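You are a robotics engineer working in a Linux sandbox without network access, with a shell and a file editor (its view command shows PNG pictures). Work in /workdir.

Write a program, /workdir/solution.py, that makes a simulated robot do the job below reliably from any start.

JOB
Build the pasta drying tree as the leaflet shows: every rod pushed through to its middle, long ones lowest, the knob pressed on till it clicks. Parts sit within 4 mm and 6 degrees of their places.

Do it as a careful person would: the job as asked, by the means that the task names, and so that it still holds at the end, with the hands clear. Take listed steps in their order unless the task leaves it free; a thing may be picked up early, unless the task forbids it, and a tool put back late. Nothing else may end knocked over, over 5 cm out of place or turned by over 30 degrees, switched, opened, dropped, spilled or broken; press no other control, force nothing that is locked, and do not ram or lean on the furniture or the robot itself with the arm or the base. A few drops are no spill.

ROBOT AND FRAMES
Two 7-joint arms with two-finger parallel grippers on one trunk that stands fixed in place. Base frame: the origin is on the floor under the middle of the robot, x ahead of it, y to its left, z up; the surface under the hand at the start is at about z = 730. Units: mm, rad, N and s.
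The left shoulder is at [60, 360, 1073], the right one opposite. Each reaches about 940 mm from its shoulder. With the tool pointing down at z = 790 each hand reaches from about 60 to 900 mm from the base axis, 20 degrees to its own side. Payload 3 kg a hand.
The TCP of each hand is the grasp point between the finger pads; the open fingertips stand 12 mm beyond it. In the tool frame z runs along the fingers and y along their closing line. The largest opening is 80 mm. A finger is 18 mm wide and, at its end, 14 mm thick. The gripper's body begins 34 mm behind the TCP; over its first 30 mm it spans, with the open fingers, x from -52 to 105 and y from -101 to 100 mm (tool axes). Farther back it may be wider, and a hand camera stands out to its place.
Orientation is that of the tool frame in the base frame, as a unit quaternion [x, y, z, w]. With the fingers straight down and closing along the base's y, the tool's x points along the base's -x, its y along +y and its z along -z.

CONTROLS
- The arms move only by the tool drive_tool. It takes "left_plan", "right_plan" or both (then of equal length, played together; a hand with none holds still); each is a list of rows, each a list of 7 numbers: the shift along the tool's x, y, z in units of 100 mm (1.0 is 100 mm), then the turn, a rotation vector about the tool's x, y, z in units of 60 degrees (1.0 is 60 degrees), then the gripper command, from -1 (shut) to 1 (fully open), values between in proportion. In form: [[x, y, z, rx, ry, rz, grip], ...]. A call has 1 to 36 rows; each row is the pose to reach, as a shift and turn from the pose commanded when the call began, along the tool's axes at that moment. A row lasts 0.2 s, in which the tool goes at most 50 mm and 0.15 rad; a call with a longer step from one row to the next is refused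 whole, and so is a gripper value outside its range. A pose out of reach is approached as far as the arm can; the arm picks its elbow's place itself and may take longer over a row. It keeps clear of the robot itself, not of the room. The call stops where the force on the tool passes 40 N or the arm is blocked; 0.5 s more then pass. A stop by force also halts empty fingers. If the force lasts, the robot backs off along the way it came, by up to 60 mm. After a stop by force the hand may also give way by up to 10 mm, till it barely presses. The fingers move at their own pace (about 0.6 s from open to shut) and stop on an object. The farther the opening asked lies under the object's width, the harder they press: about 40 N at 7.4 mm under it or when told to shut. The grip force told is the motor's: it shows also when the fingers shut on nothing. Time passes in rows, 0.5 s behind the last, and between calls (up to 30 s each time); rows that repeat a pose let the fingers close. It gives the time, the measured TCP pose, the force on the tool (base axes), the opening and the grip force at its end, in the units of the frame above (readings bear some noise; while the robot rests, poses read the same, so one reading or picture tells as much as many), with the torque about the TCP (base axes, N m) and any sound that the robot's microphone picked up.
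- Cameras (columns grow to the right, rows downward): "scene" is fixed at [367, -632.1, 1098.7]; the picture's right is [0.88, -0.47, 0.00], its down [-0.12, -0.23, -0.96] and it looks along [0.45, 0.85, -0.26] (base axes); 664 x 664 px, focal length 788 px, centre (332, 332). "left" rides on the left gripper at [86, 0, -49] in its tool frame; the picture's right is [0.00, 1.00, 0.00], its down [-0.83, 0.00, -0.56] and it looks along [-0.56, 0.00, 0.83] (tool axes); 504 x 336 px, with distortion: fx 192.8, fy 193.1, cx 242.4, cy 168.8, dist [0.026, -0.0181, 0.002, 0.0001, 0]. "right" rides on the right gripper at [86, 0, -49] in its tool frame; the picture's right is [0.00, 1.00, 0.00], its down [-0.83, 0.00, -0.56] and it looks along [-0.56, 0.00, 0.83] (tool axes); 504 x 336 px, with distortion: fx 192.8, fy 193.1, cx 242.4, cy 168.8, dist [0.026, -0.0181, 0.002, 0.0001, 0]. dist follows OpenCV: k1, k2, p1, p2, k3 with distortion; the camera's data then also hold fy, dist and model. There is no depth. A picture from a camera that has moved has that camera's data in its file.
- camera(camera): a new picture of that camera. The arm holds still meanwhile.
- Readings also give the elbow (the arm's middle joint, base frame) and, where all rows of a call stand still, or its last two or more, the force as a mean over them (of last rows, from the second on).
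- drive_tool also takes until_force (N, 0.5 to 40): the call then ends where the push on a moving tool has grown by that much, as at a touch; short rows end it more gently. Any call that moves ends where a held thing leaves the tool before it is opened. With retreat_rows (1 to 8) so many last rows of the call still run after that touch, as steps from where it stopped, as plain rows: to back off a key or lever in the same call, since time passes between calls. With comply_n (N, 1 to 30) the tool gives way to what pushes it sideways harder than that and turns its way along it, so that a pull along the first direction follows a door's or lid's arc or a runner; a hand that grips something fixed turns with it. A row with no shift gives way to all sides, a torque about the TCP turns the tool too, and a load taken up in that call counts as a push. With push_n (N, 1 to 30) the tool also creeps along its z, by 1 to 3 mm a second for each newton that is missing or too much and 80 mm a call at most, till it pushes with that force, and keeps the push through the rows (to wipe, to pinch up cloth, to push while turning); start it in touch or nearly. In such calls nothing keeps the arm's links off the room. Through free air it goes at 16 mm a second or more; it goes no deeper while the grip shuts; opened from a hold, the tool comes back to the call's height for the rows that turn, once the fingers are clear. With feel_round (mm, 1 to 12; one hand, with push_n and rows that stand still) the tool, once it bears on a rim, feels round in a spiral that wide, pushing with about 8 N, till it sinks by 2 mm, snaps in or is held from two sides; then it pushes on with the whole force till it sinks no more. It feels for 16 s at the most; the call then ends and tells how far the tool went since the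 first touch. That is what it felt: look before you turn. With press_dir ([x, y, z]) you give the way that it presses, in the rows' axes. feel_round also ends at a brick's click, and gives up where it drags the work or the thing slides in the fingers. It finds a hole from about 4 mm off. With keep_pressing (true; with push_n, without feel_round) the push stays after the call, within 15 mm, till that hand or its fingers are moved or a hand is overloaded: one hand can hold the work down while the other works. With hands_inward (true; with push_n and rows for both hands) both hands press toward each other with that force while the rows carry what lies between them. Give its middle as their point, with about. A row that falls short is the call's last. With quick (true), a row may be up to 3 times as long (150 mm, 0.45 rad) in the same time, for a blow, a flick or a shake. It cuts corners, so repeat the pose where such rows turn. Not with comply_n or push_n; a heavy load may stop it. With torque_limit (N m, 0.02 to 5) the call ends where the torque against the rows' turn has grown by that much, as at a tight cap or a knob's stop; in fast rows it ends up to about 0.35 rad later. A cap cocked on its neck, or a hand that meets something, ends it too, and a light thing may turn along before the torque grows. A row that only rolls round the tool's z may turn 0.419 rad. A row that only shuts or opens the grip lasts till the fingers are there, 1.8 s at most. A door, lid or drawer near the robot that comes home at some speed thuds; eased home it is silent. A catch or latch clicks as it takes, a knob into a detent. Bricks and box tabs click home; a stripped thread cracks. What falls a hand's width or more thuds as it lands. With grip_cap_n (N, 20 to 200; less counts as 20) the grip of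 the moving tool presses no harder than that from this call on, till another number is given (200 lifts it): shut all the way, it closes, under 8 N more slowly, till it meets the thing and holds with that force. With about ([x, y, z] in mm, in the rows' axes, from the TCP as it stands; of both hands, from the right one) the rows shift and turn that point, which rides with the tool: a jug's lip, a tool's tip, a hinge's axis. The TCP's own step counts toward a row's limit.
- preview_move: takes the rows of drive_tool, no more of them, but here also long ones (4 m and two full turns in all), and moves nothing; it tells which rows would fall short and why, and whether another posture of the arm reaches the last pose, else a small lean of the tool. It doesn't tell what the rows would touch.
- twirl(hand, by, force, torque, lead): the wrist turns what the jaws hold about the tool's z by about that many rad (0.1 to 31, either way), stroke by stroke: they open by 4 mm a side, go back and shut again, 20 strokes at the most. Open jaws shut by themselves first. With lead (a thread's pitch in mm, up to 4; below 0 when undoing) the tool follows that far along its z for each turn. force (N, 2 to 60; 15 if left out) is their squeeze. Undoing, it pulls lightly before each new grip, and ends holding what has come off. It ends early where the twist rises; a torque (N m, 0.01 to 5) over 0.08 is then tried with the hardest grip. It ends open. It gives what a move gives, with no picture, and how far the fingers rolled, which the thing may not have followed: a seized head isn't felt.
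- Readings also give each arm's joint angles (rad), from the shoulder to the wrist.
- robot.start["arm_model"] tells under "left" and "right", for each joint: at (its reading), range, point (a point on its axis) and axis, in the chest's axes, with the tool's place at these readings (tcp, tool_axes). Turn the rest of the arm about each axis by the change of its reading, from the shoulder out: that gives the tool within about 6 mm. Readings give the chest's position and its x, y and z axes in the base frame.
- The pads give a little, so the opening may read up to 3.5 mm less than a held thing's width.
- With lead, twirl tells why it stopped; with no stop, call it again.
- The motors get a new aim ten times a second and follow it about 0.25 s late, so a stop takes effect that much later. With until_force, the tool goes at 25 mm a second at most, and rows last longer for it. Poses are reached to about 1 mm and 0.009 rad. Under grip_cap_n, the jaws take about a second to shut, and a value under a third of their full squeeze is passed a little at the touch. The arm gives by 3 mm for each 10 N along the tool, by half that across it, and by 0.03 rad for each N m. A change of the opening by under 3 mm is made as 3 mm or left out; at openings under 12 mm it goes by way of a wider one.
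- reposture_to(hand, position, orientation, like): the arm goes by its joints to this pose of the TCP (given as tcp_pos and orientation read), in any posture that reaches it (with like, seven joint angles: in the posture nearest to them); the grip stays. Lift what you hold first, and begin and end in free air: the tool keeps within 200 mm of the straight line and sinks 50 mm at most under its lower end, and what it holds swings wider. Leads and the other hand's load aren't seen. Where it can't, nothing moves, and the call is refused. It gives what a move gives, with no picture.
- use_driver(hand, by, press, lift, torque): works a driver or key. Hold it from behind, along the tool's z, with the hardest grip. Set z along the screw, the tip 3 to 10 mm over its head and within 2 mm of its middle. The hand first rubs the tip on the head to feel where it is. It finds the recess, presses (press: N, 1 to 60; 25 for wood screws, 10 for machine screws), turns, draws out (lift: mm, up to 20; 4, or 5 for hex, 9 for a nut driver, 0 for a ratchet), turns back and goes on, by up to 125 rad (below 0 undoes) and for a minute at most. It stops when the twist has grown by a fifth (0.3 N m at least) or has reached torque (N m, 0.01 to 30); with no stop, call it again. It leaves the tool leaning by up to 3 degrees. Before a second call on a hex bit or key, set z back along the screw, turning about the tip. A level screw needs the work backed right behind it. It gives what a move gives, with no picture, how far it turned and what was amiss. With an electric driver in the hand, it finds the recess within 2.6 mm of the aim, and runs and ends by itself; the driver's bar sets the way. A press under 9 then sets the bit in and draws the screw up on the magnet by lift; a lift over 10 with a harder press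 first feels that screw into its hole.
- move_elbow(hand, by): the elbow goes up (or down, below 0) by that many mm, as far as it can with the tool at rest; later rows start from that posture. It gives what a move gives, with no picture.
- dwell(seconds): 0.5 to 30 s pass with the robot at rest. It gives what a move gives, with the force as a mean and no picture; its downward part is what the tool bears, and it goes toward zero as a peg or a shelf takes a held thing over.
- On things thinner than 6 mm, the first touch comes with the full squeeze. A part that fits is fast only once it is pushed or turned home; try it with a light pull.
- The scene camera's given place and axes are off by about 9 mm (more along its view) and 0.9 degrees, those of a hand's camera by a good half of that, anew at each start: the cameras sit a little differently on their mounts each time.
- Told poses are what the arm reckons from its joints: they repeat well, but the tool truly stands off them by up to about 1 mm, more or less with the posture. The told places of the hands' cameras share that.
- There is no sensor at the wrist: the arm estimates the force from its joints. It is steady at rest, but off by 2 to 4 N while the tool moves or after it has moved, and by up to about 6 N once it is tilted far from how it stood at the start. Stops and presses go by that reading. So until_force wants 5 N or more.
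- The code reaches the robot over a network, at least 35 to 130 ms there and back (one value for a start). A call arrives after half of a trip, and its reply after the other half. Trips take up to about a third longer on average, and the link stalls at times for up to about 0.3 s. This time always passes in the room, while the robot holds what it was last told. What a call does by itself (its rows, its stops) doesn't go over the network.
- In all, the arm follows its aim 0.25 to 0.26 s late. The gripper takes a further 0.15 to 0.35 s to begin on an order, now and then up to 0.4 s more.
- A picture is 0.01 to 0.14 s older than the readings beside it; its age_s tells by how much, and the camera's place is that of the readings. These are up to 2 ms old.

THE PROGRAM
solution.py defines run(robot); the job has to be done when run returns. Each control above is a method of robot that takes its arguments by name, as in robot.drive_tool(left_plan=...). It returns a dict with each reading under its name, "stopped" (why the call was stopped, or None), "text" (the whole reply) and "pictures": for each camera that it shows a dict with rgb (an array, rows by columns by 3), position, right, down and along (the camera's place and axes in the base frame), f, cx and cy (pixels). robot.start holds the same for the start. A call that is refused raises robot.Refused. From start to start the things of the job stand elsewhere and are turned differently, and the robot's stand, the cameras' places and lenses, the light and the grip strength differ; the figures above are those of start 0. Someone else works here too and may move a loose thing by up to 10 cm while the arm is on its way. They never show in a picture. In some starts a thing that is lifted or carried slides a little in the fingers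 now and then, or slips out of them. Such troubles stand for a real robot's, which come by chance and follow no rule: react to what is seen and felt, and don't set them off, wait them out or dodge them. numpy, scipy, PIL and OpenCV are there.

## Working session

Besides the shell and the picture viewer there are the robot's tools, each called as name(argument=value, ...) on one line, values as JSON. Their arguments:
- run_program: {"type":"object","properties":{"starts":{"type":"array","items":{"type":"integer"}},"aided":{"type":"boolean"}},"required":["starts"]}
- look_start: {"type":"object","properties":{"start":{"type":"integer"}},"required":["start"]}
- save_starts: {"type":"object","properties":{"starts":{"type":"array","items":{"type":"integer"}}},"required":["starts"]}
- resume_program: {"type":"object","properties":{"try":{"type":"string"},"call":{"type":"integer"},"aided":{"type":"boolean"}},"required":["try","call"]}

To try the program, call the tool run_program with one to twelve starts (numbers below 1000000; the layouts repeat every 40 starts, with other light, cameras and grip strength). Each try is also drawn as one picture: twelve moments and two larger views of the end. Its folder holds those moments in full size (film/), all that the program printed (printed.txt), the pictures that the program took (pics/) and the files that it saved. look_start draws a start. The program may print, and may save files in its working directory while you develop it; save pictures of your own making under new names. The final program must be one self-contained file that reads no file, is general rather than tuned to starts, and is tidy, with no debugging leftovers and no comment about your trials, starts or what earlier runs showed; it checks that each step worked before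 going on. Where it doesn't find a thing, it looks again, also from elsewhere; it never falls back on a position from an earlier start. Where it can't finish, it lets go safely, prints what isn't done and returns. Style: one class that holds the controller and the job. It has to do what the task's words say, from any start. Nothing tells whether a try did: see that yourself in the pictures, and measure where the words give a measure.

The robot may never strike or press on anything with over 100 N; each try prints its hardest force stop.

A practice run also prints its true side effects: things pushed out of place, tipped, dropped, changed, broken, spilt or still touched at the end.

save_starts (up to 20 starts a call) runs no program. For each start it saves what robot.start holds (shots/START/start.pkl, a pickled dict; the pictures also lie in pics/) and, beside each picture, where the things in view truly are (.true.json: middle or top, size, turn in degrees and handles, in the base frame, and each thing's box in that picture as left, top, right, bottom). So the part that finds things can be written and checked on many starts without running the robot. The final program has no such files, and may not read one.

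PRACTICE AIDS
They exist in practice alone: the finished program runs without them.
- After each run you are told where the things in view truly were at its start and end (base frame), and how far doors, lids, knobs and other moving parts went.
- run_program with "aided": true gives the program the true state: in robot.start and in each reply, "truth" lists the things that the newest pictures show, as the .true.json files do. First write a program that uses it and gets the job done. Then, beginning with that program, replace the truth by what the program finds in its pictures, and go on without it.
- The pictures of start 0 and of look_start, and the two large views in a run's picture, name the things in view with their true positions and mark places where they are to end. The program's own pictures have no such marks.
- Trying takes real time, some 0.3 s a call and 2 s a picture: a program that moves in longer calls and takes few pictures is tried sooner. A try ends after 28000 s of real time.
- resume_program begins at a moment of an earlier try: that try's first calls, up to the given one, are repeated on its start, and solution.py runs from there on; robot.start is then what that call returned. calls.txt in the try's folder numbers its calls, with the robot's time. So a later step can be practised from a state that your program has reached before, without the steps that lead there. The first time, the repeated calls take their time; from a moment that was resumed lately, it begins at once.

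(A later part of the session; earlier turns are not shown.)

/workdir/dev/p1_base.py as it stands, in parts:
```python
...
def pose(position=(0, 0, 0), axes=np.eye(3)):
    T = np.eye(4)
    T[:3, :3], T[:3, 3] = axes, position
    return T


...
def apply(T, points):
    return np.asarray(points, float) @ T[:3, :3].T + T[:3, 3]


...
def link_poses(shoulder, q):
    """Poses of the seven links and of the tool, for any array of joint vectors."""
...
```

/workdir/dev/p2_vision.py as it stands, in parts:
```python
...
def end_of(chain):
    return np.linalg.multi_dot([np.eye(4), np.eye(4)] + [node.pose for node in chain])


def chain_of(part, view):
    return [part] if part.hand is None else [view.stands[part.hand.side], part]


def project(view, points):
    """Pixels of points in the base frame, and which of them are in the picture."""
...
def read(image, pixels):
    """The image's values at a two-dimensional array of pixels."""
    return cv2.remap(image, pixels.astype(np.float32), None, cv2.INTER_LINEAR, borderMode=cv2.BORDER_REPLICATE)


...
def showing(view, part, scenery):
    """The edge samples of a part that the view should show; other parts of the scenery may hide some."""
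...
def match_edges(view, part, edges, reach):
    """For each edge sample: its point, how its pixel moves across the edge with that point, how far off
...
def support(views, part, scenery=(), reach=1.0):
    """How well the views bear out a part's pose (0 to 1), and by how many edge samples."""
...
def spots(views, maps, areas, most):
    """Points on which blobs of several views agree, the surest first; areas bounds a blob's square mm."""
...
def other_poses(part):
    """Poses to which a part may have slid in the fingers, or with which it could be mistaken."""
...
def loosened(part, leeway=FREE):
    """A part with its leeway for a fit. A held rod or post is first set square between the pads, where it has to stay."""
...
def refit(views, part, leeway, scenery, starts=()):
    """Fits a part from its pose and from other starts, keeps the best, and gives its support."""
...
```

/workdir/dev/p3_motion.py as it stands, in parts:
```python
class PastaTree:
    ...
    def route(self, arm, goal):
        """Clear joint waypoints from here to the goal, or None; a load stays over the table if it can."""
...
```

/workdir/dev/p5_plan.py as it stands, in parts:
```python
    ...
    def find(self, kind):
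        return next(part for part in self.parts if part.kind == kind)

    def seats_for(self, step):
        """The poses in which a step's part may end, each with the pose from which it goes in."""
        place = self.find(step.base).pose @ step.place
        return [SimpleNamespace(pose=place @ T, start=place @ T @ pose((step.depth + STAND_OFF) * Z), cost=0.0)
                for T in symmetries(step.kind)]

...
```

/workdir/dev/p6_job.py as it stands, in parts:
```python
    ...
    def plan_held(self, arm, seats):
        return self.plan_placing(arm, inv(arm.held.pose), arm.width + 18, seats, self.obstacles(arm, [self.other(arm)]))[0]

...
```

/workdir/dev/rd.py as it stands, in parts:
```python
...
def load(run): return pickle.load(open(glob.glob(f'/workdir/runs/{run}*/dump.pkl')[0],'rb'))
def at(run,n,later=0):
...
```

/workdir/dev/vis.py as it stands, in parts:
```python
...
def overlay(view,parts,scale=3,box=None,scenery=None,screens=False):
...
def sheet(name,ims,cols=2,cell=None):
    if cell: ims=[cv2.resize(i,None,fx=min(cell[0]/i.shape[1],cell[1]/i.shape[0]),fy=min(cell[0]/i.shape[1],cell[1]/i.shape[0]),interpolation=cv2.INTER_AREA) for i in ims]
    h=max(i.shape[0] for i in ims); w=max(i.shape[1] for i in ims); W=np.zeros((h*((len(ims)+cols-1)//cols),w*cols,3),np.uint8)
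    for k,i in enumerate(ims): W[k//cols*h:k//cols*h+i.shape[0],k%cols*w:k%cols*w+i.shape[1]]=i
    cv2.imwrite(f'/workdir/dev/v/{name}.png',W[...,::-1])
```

View /workdir/dev/v/m.png

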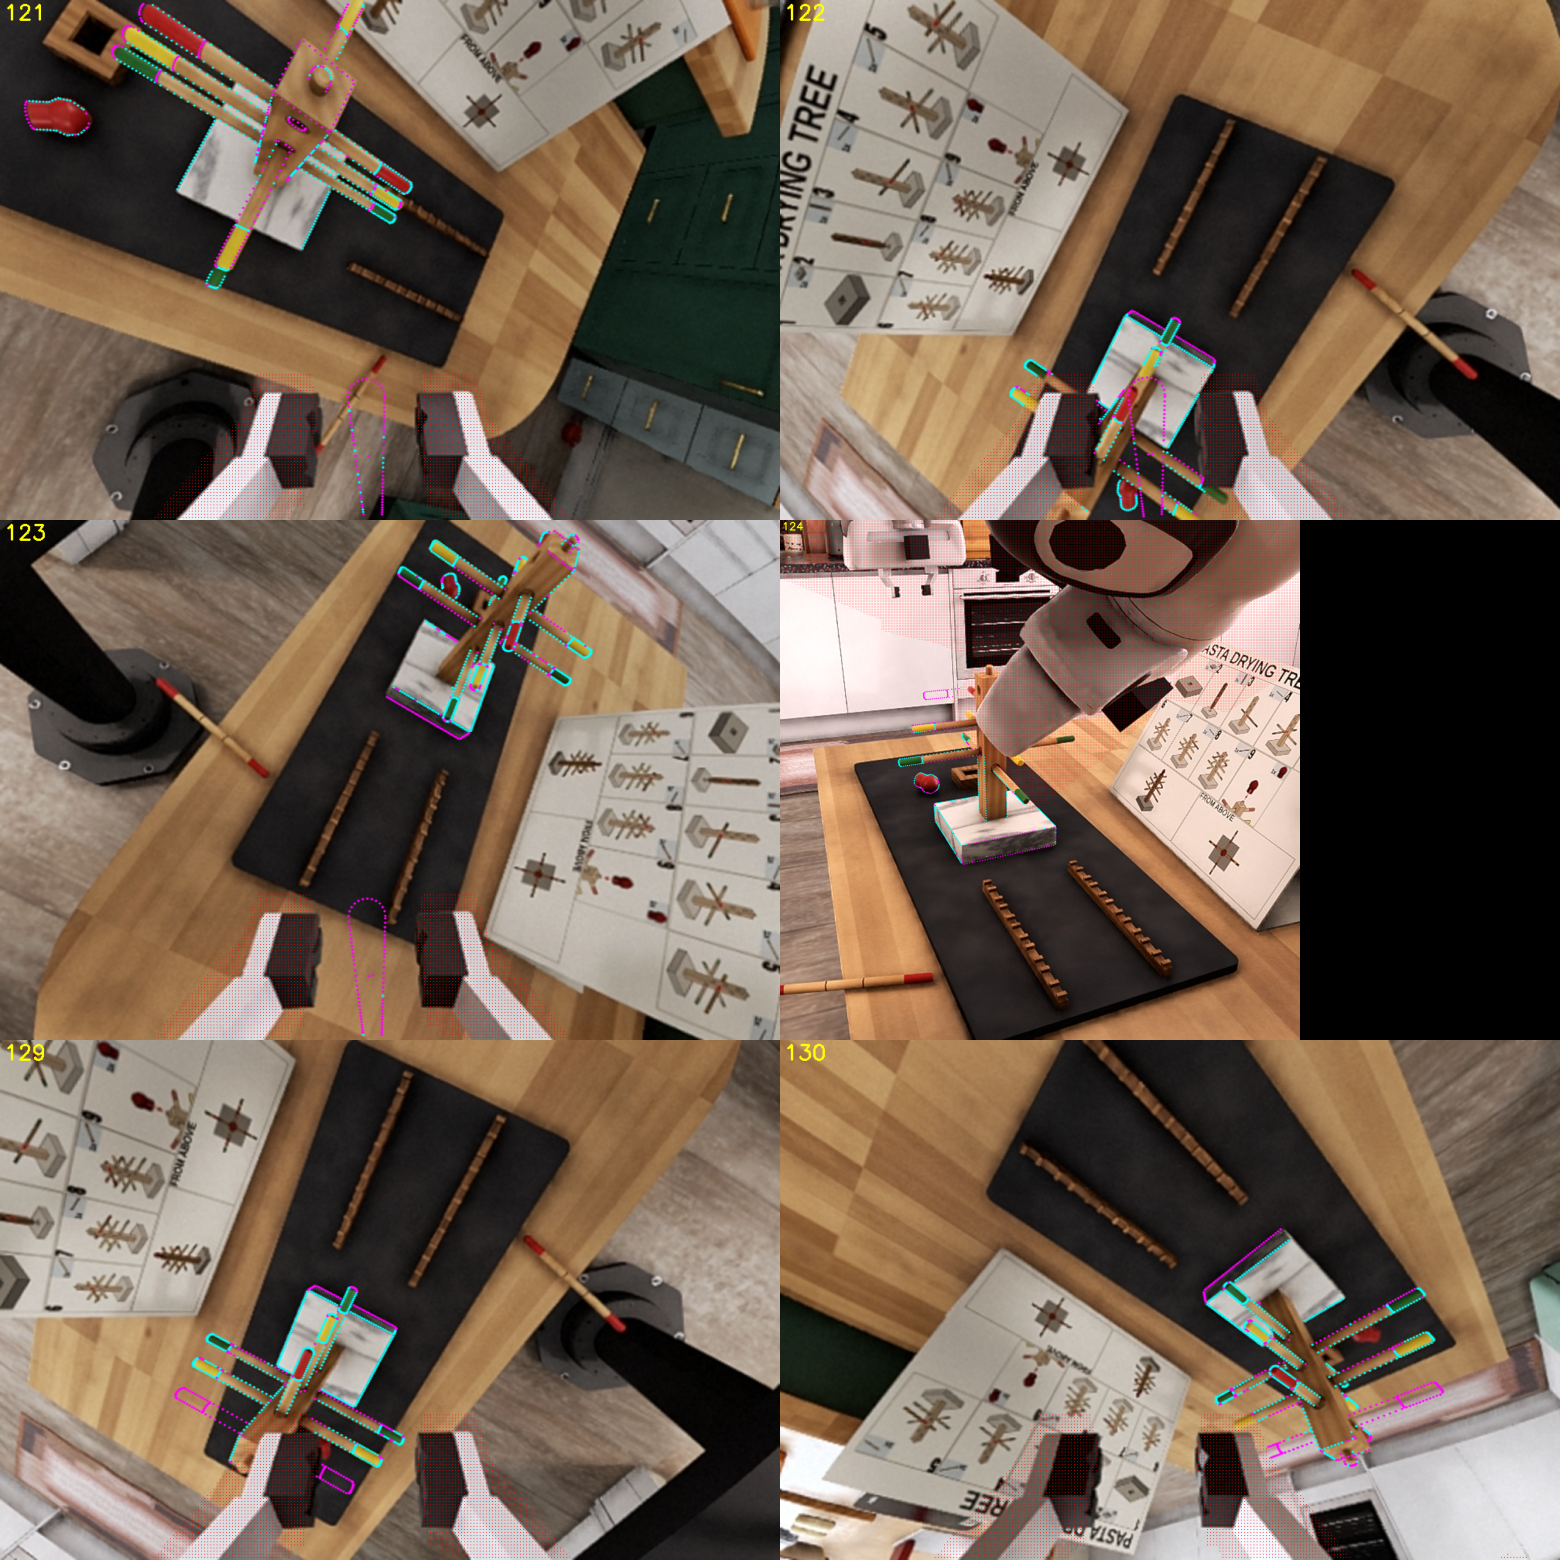

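```bash
cd /workdir/dev && cat > t21.py <<'E'
from rd import *
start,dump=load('026_start40')
print([(k,T[:3,3],T[:3,2]) for k,T,h in dump[118][1]['parts'] if k=='red'])
s,V=at('026_start40',117,1) if 0 else at('026_start40',117)
arm=s.arms['right']; step=STEPS[6]
plan=s.plan_held(arm,s.seats_for(step)); print(plan.tools[0][:3,3],plan.seat.start[:3,3])
W=s.route(arm,plan.q)
for a,b in zip([arm.q,*W],W):
    T=link_poses(arm.shoulder,np.linspace(a,b,6))[:,7]; print(np.c_[T[:,:3,3],(T@arm.held.pose)[:,:3,3],(T@arm.held.pose)[:,:3,2]])
V=[v for n in range(118,125) for v in at('026_start40',n)[1]]
s,_=at('026_start40',125)
maps=[np.ascontiguousarray(v.tones[...,TONES.index('red')]) for v in V]
print(np.array(spots(V,maps,(60,800),12)))
E
python3 t21.py; grep -n "79[0-9]\.\|78[0-9]\." ../runs/026_start40/calls.txt
```

```text
[('red', array([ 716.06,   90.98, 1013.22]), array([-0.99, -0.1 , -0.14])), ('red', array([757.79, 195.84, 939.79]), array([-0.05,  1.  , -0.  ]))]
[542.79 181.33 967.86] [624.04 188.84 962.85]
[[ 695.04 -121.41  820.73  776.42 -117.04  814.17   -1.     -0.05    0.01]
 [ 683.89  -51.27  872.19  765.42  -47.62  867.34   -1.     -0.04   -0.01]
 [ 663.41   15.04  928.26  745.     18.53  924.29   -1.     -0.03   -0.02]
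 [ 633.15   76.51  987.38  714.72   80.54  983.57   -1.     -0.03   -0.02]
 [ 592.92  132.21 1047.85  674.39  137.57 1043.64   -1.     -0.04   -0.01]
 [ 542.79  181.32 1107.85  624.04  188.83 1102.83   -1.     -0.06   -0.  ]]
[[ 542.79  181.32 1107.85  624.04  188.83 1102.83   -1.     -0.06   -0.  ]
 [ 545.82  182.59 1079.88  627.09  189.96 1074.84   -1.     -0.05    0.  ]
 [ 547.32  183.24 1051.8   628.59  190.55 1046.75   -1.     -0.05    0.  ]
 [ 547.29  183.27 1023.7   628.57  190.57 1018.65   -1.     -0.05    0.  ]
 [ 545.77  182.64  995.69  627.04  190.01  990.65   -1.     -0.05    0.  ]
 [ 542.79  181.33  967.86  624.04  188.84  962.85   -1.     -0.06   -0.  ]]
[[1056.56    3.57  856.98]
 [ 595.91  -73.92  736.18]
 [1073.5   -26.45  887.76]
 [ 761.84  120.41  942.52]
 [ 753.62  271.08  940.45]
 [ 794.47   88.1   842.48]
 [ 737.95  341.26  976.76]]
539:539 780.1 s drive_tool
540:540 780.1 s camera
541:541 780.2 s camera
542:542 780.3 s camera
543:543 782.9 s drive_tool
544:544 784.5 s drive_tool
545:545 786.1 s drive_tool
546:546 786.2 s camera
547:547 786.3 s camera
548:548 786.4 s camera
549:549 790.5 s reposture_to
550:550 792.2 s reposture_to
551:551 794.2 s reposture_to
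552:552 795.2 s drive_tool
553:553 796.4 s drive_tool
554:554 798.2 s drive_tool
555:555 799.1 s drive_tool
```

```bash
cd /workdir/dev && cat t16.py; sed -n 129,166p ../runs/025_start54/log.txt | cut -c1-200; python3 t16.py 025_start54 knob 1 95 96 97 114 115 116
```

```text
"""t16.py run kind later n n ... : crops round a kind of part (held one first) in every view"""
from rd import *
import sys,os
ims=[]
for n in map(int,sys.argv[4:]):
    s,V=at(sys.argv[1],n,int(sys.argv[3])); c=[p for p in s.parts if p.kind==sys.argv[2]]; part=max(c,key=lambda p:(p.hand is not None,support(V,p,s.parts)[1]))
    for v in V:
        e=showing(v,part,s.parts); T=end_of(chain_of(part,v))
        if not len(e): continue
        px=project(v,apply(T,e[:,:3]))[0]; c=(px.min(0)+px.max(0))/2; r=max(np.ptp(px,axis=0).max()/2+8,25); k=max(int(200/r),1)+1
        im=overlay(v,[part],k,scenery=s.parts); im=cv2.getRectSubPix(im,(int(2*r*k),int(2*r*k)),tuple(map(float,c*k)))
        im=cv2.resize(im,(390,390),interpolation=cv2.INTER_AREA); cv2.putText(im,'%d %.2f/%d'%(n,*support([v],part,s.parts)),(5,25),0,.7,(255,255,0),2); ims.append(im)
sheet(os.environ.get('O','m') if 'os' in dir() else 'm',ims,4)
 485.0 DO the knob onto the post
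 485.0 plan knob left at26 tilt10 cam+1 lean0 op49 c1.1 1s at [664.  302.1 761.3]
 490.4  refit#94 knob  s=0.38 n=104 moved [ 0.2 -1.4 -2.2] [-10.5   0.2  -0. ]
 493.1  refit#95 knob  s=0.38 n=90 moved [-0.  -0.5 -0.4] [-0.8  0.  -0. ]
 497.7  took w 29.2 err [ 2.7  3.7 -0.1]
 499.2  refit#96 knob held s=0.38 n=49 moved [-13.2  -3.7   5.7] [-7.5 30.3  1.3]
 512.5  watch 1s cam [ 595.8   83.3 1044.1] holder z [-0.  -0.8 -0.6]
 512.5  refit#97 knob held s=0.36 n=70 moved [-2.2 -2.9 46. ] [ -0.7 168.2  13.5]
 512.5  meas#97 out=84.9 tip [-3.9  2. ] ang=165.18 s 0.44/42 0.15/30 0.00/0 0.07/1 0.33/53 0.52/120 base [785.2 130.8 982.4] F [-3.2  0.  -3.9]
 512.5 SETBACK the knob part has turned too far in the fingers ['do', 'enter', 'align']
 562.0 SURVEY 11s [('foot', 785, 131, 772), ('leaflet', 1006, 105, 730), ('post', 785, 131, 872), ('green', 786, 131, 873), ('green', 786, 131, 852), ('yellow', 784, 132, 917), ('yellow', 785, 131, 89
 562.0 DO the knob onto the post
 562.0 LAY DOWN
 575.9  drive left False stopped in row 6 (left hand): the force on the tool changed by as much as was asked; the c [] F [ 0.1 -0.4 -0.5] left 2.3 w 29.2 []
 579.1 SETBACK the knob part can't be put in with this grasp ['do', 'enter']
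 622.9  refit#111 knob  s=0.29 n=179 moved [-19.8   1.3  35.9] [-156.6   -6.5  -87. ]
 622.9 SURVEY 11s [('foot', 786, 131, 772), ('leaflet', 1006, 106, 730), ('post', 786, 131, 872), ('green', 786, 131, 874), ('green', 786, 131, 851), ('yellow', 784, 132, 918), ('yellow', 785, 131, 89
 622.9 DO the knob onto the post
 622.9 plan knob left at27 tilt10 cam+1 lean-0 op49 c3.2 1s at [664.4 308.1 761. ]
 638.7  refit#112 knob  s=0.28 n=89 moved [-0.   0.  -0.1] [-0.2  0.  -0. ]
 641.4  refit#113 knob  s=0.26 n=79 moved [ 0.2  0.2 -0.3] [-0.1  0.1 -0. ]
 645.9  took w 29.0 err [-0.3  0.3  0.1]
 647.4  refit#114 knob held s=0.28 n=43 moved [-0.9 -2.2 -2.9] [-5.2  1.6 -0.1]
 659.3  watch 0s cam [ 595.4   82.9 1044.6] holder z [ 0.1 -1.  -0.2]
 659.3  refit#115 knob held s=0.44 n=68 moved [-12.2  -2.4   8. ] [-3.4 33.3  2.7]
 659.3  meas#115 out=48.7 tip [-3.2 12.4] ang=34.89 s 0.38/39 0.39/32 0.00/0 0.00/0 0.32/51 0.52/120 base [784.3 130.5 982.8] F [-3.7  1.2 -4.5]
 664.4  meas#116 out=17.6 tip [1.6 0.9] ang=2.26 s 0.29/41 0.38/34 0.00/0 0.01/1 0.33/47 0.53/119 base [784.9 130.7 982.7] F [-4.3 -0.7 -2.5]
 665.7  meas#117 out=17.7 tip [-0.2 -0.2] ang=1.71 s 0.26/42 0.35/34 0.00/0 0.04/2 0.34/45 0.53/117 base [784.9 130.8 982.6] F [-2.2  0.3 -3.3]
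 667.4  drive left False stopped in row 3 (left hand): the force on the tool changed by as much as was asked; the c [] F [-1.6  0.3 -2.9] left 8.9 w 29.0 []
 667.4  meas#118 out=12.3 tip [-0.4 -0.3] ang=2.26 s 0.32/42 0.37/35 0.00/0 0.05/2 0.33/36 0.53/119 base [784.9 130.5 982.6] F [-1.6  0.3 -2.9]
 676.4  watch 1s cam [ 599.1  184.7 1051.4] holder z [ 0.  -0.7 -0.7]
 676.4  refit#119 knob held s=0.41 n=94 moved [-1.   5.1  1.1] [8.7 2.5 0.2]
 676.4  meas#119 out=27.2 tip [4.1 0.9] ang=7.18 s 0.23/36 0.38/23 0.51/30 0.02/3 0.41/101 0.48/192 base [784.5 130.7 982.8] F [-0.5 -0.2 -3.7]
 678.4  meas#120 out=18.1 tip [0.4 0.2] ang=2.34 s 0.29/41 0.30/8 0.52/31 0.18/15 0.42/96 0.48/190 base [784.5 130.8 982.8] F [-2.4  0.9 -4.2]
 679.9  meas#121 out=2.6 tip [0.5 0.4] ang=2.07 s 0.33/42 0.00/0 0.44/30 0.18/19 0.41/49 0.48/183 base [784.7 130.9 982.8] F [-1.7  0.2 -2.8]
 684.2  drive left True None ['heard: snap'] F [-3.6 -0.2 15.2] left 10.6 w 29.2 []
 688.9  meas#122 out=-0.6 tip [-0.   0.2] ang=0.68 s 0.48/25 0.48/34 0.56/31 0.00/0 0.38/77 0.47/177 base [785.1 131.  982.8] F 
 732.6 SURVEY 12s [('foot', 786, 131, 772), ('leaflet', 1005, 106, 730), ('post', 785, 130, 872), ('green', 785, 132, 874), ('green', 786, 131, 852), ('yellow', 784, 132, 918), ('yellow', 785, 132, 89
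```

View /workdir/dev/v/m.png

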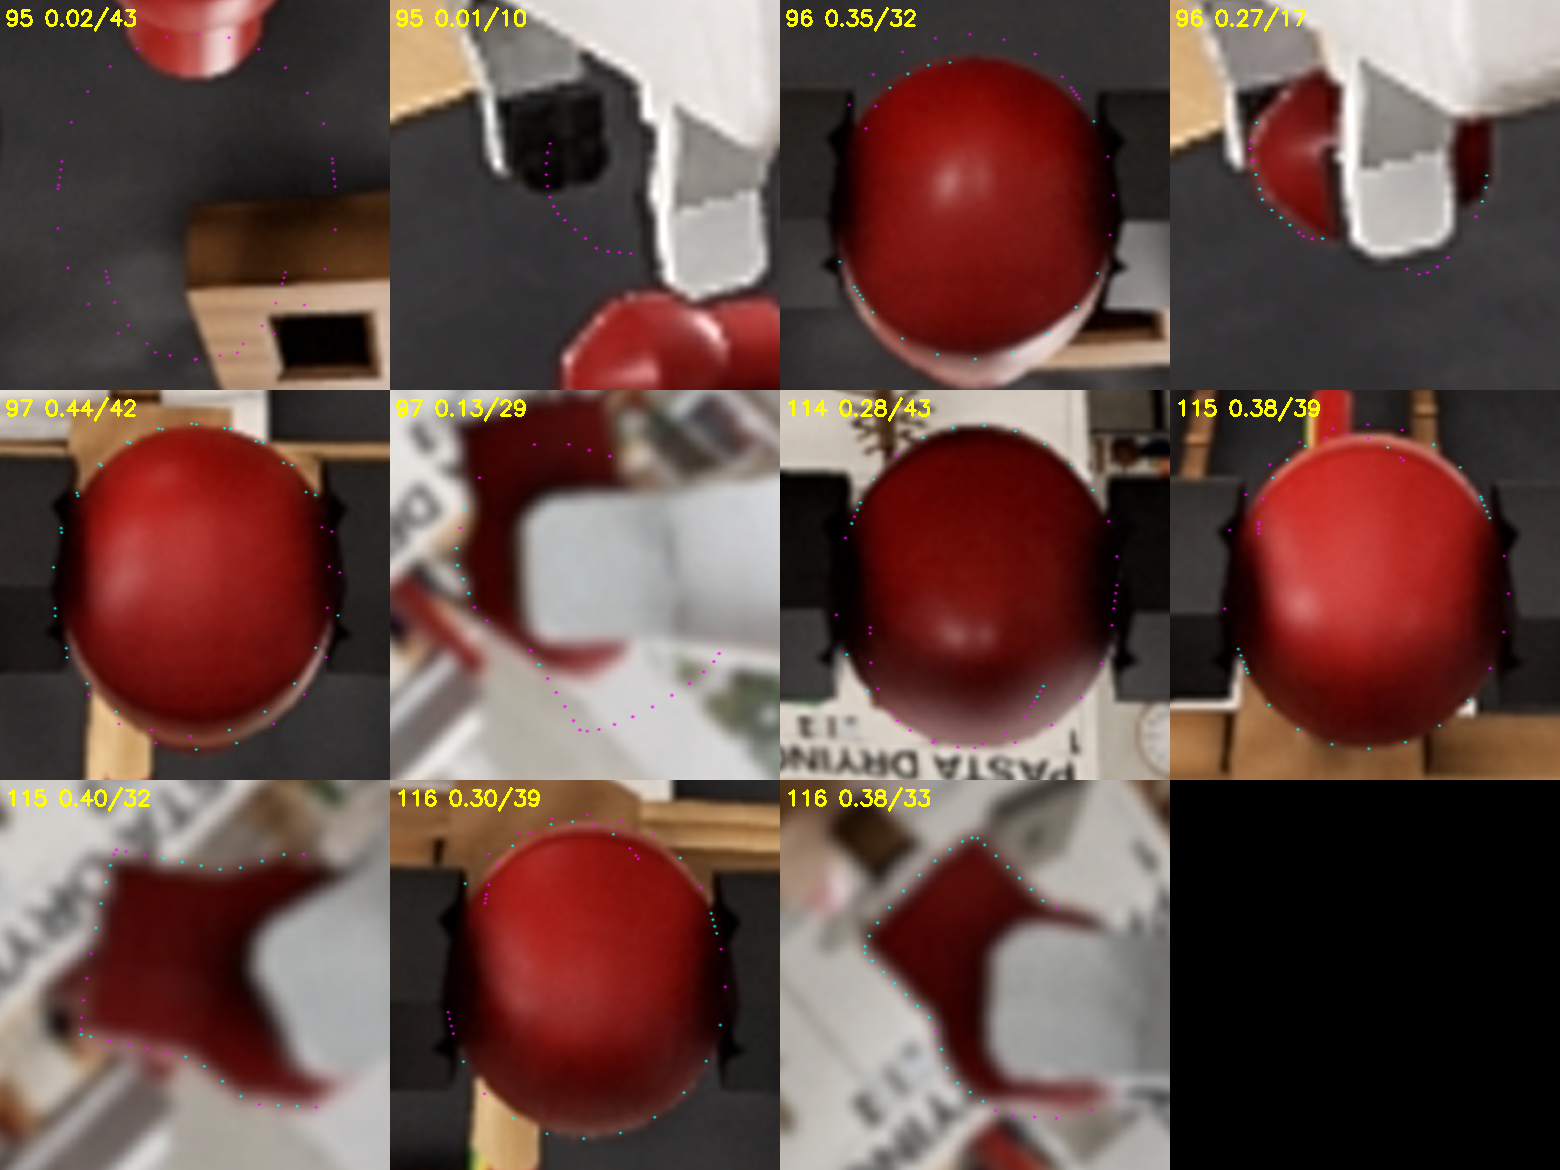

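```bash
cd /workdir/dev && cat > t22.py <<'E'
from rd import *
run,n=sys.argv[1],int(sys.argv[2])
s,V=at(run,n); k=s.find('knob'); ims=[]
for T in [k.pose]+other_poses(k):
    k.pose=T; fit(V,[k],[loosened(k)],s.parts)
    a=k.pose[:3,2]
    print('%.0f'%np.degrees(np.arctan2(-a[2],a[0])),'%.0f'%np.degrees(np.arcsin(a[1])),apply(k.pose,26*Z),'%.2f'%support(V,k,s.parts)[0],['%.2f/%d'%support([v],k,s.parts) for v in V])
    v=V[1 if k.hand.side=='left' else 0]; c=project(v,apply(end_of(chain_of(k,v)),20*Z))[0]
    im=overlay(v,[k],5,scenery=s.parts); ims.append(cv2.getRectSubPix(im,(390,390),tuple(map(float,c*5))))
sheet('m',ims,4)
E
python3 t22.py 025_start54 97
```

```text
46 8 [ 0.56  0.06 -0.72] 0.30 ['0.36/40', '0.16/34', '0.00/0']
10 5 [ 1.83  0.61 -0.04] 0.35 ['0.31/44', '0.31/32', '0.00/0']
72 10 [ 0.39 -0.02 -1.2 ] 0.27 ['0.32/60', '0.12/34', '0.00/0']
-14 7 [-0.58  0.34  2.25] 0.27 ['0.33/59', '0.12/34', '0.00/0']
93 2 [-0.33 -0.33 -0.53] 0.23 ['0.28/53', '0.11/37', '0.00/0']
-63 6 [ 0.45 -0.05  1.57] 0.23 ['0.27/36', '0.13/30', '0.00/0']
141 9 [-0.66 -0.36  0.11] 0.19 ['0.23/55', '0.08/32', '0.00/0']
-151 2 [-3.91  0.17  2.12] 0.36 ['0.46/41', '0.14/29', '0.00/0']
```

View /workdir/dev/v/m.png

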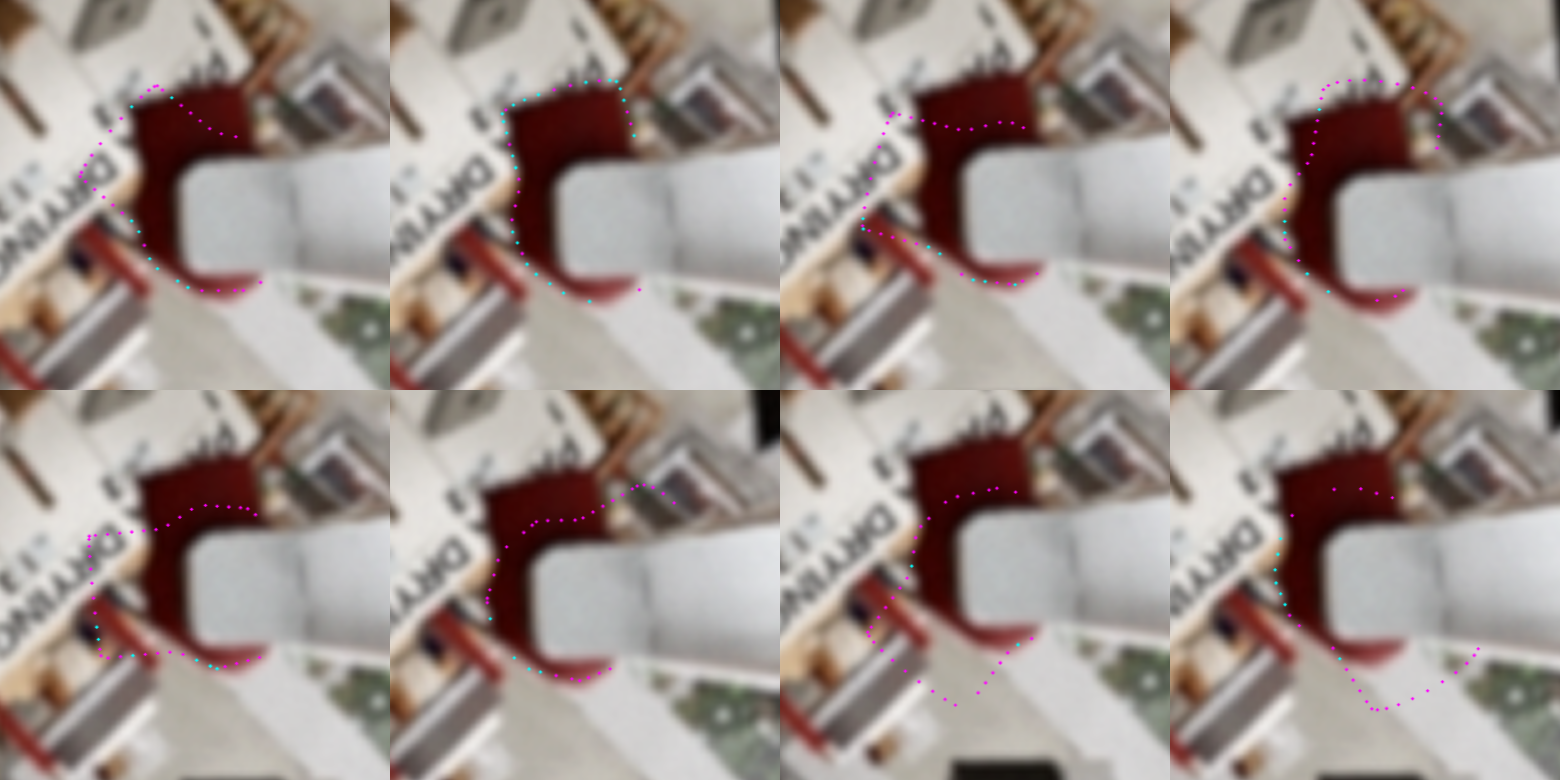

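```bash
cd /workdir/dev && cat > t23.py <<'E'
from rd import *
import re
rows=[]; ims=[]
for run in ('022_start76','023_start44','024_start43','024_start54','025_start54','026_start40'):
    log=open(f'/workdir/runs/{run}/log.txt').read()
    for n in [int(x) for x in re.findall(r'refit#(\d+) knob  s=0\.[23456]\d n=(?:\d\d|1[0-2]\d) ',log)]:
        try: s,V=at(run,n)
        except Exception as e: continue
        k=s.find('knob'); v=V[0]
        if len(V)>3 or k.hand: continue
        d=np.linalg.norm(end_of(v.chain)[:3,3]-k.pose[:3,3])
        if d>175: continue
        refit([v],k,RESTING,s.parts,other_poses(k)); sc=support([v],k,s.parts)
        if sc[0]<.3: continue
        e=showing(v,k,s.parts); P,sl,off,cl,sh=match_edges(v,k,e,2.5)
        rows.append(np.c_[e[:,2],off/np.linalg.norm(sl,axis=1),cl,abs(e[:,5])>.01])
        c=project(v,apply(k.pose,20*Z))[0]; z=int(d/19)
        im=overlay(v,[k],z,scenery=s.parts); im=cv2.getRectSubPix(im,(520,520),tuple(map(float,c*z))); cv2.putText(im,'%s %d %.2f d%.0f p%.0f'%(run[-2:],n,sc[0],d,np.degrees(np.arcsin(k.pose[2,2]))),(5,25),0,.7,(255,255,0),2); ims.append(im)
R=np.vstack(rows); R=R[R[:,2]>.25]
for z,t in sorted({(round(a,1),b) for a,b in R[:,[0,3]]}):
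    m=(abs(R[:,0]-z)<.06)&(R[:,3]==t); print(z,'mer' if t else 'ring',m.sum(),'%.2f +- %.2f'%(np.median(R[m,1]),R[m,1].std()))
sheet('m',ims[1::2][:6],3)
E
python3 t23.py
```

```text
0.0 ring 113 0.01 +- 0.34
1.2 mer 22 0.12 +- 0.65
3.6 mer 21 0.17 +- 0.56
6.0 mer 21 0.19 +- 0.61
8.5 mer 22 0.16 +- 0.75
10.9 mer 20 0.16 +- 0.79
13.3 mer 19 0.90 +- 0.78
15.8 mer 14 0.42 +- 0.81
18.2 mer 17 0.37 +- 0.72
20.8 mer 17 0.30 +- 0.38
22.0 ring 58 -0.22 +- 0.41
23.1 mer 23 -0.09 +- 0.18
25.4 mer 24 0.23 +- 0.23
27.6 mer 23 0.43 +- 0.27
29.9 mer 23 0.36 +- 0.22
31.0 ring 49 -0.19 +- 0.25
32.2 mer 20 -0.18 +- 0.18
34.5 mer 22 -0.14 +- 0.15
36.8 mer 22 0.00 +- 0.14
38.0 ring 64 0.13 +- 0.20
39.5 mer 4 0.34 +- 0.05
```

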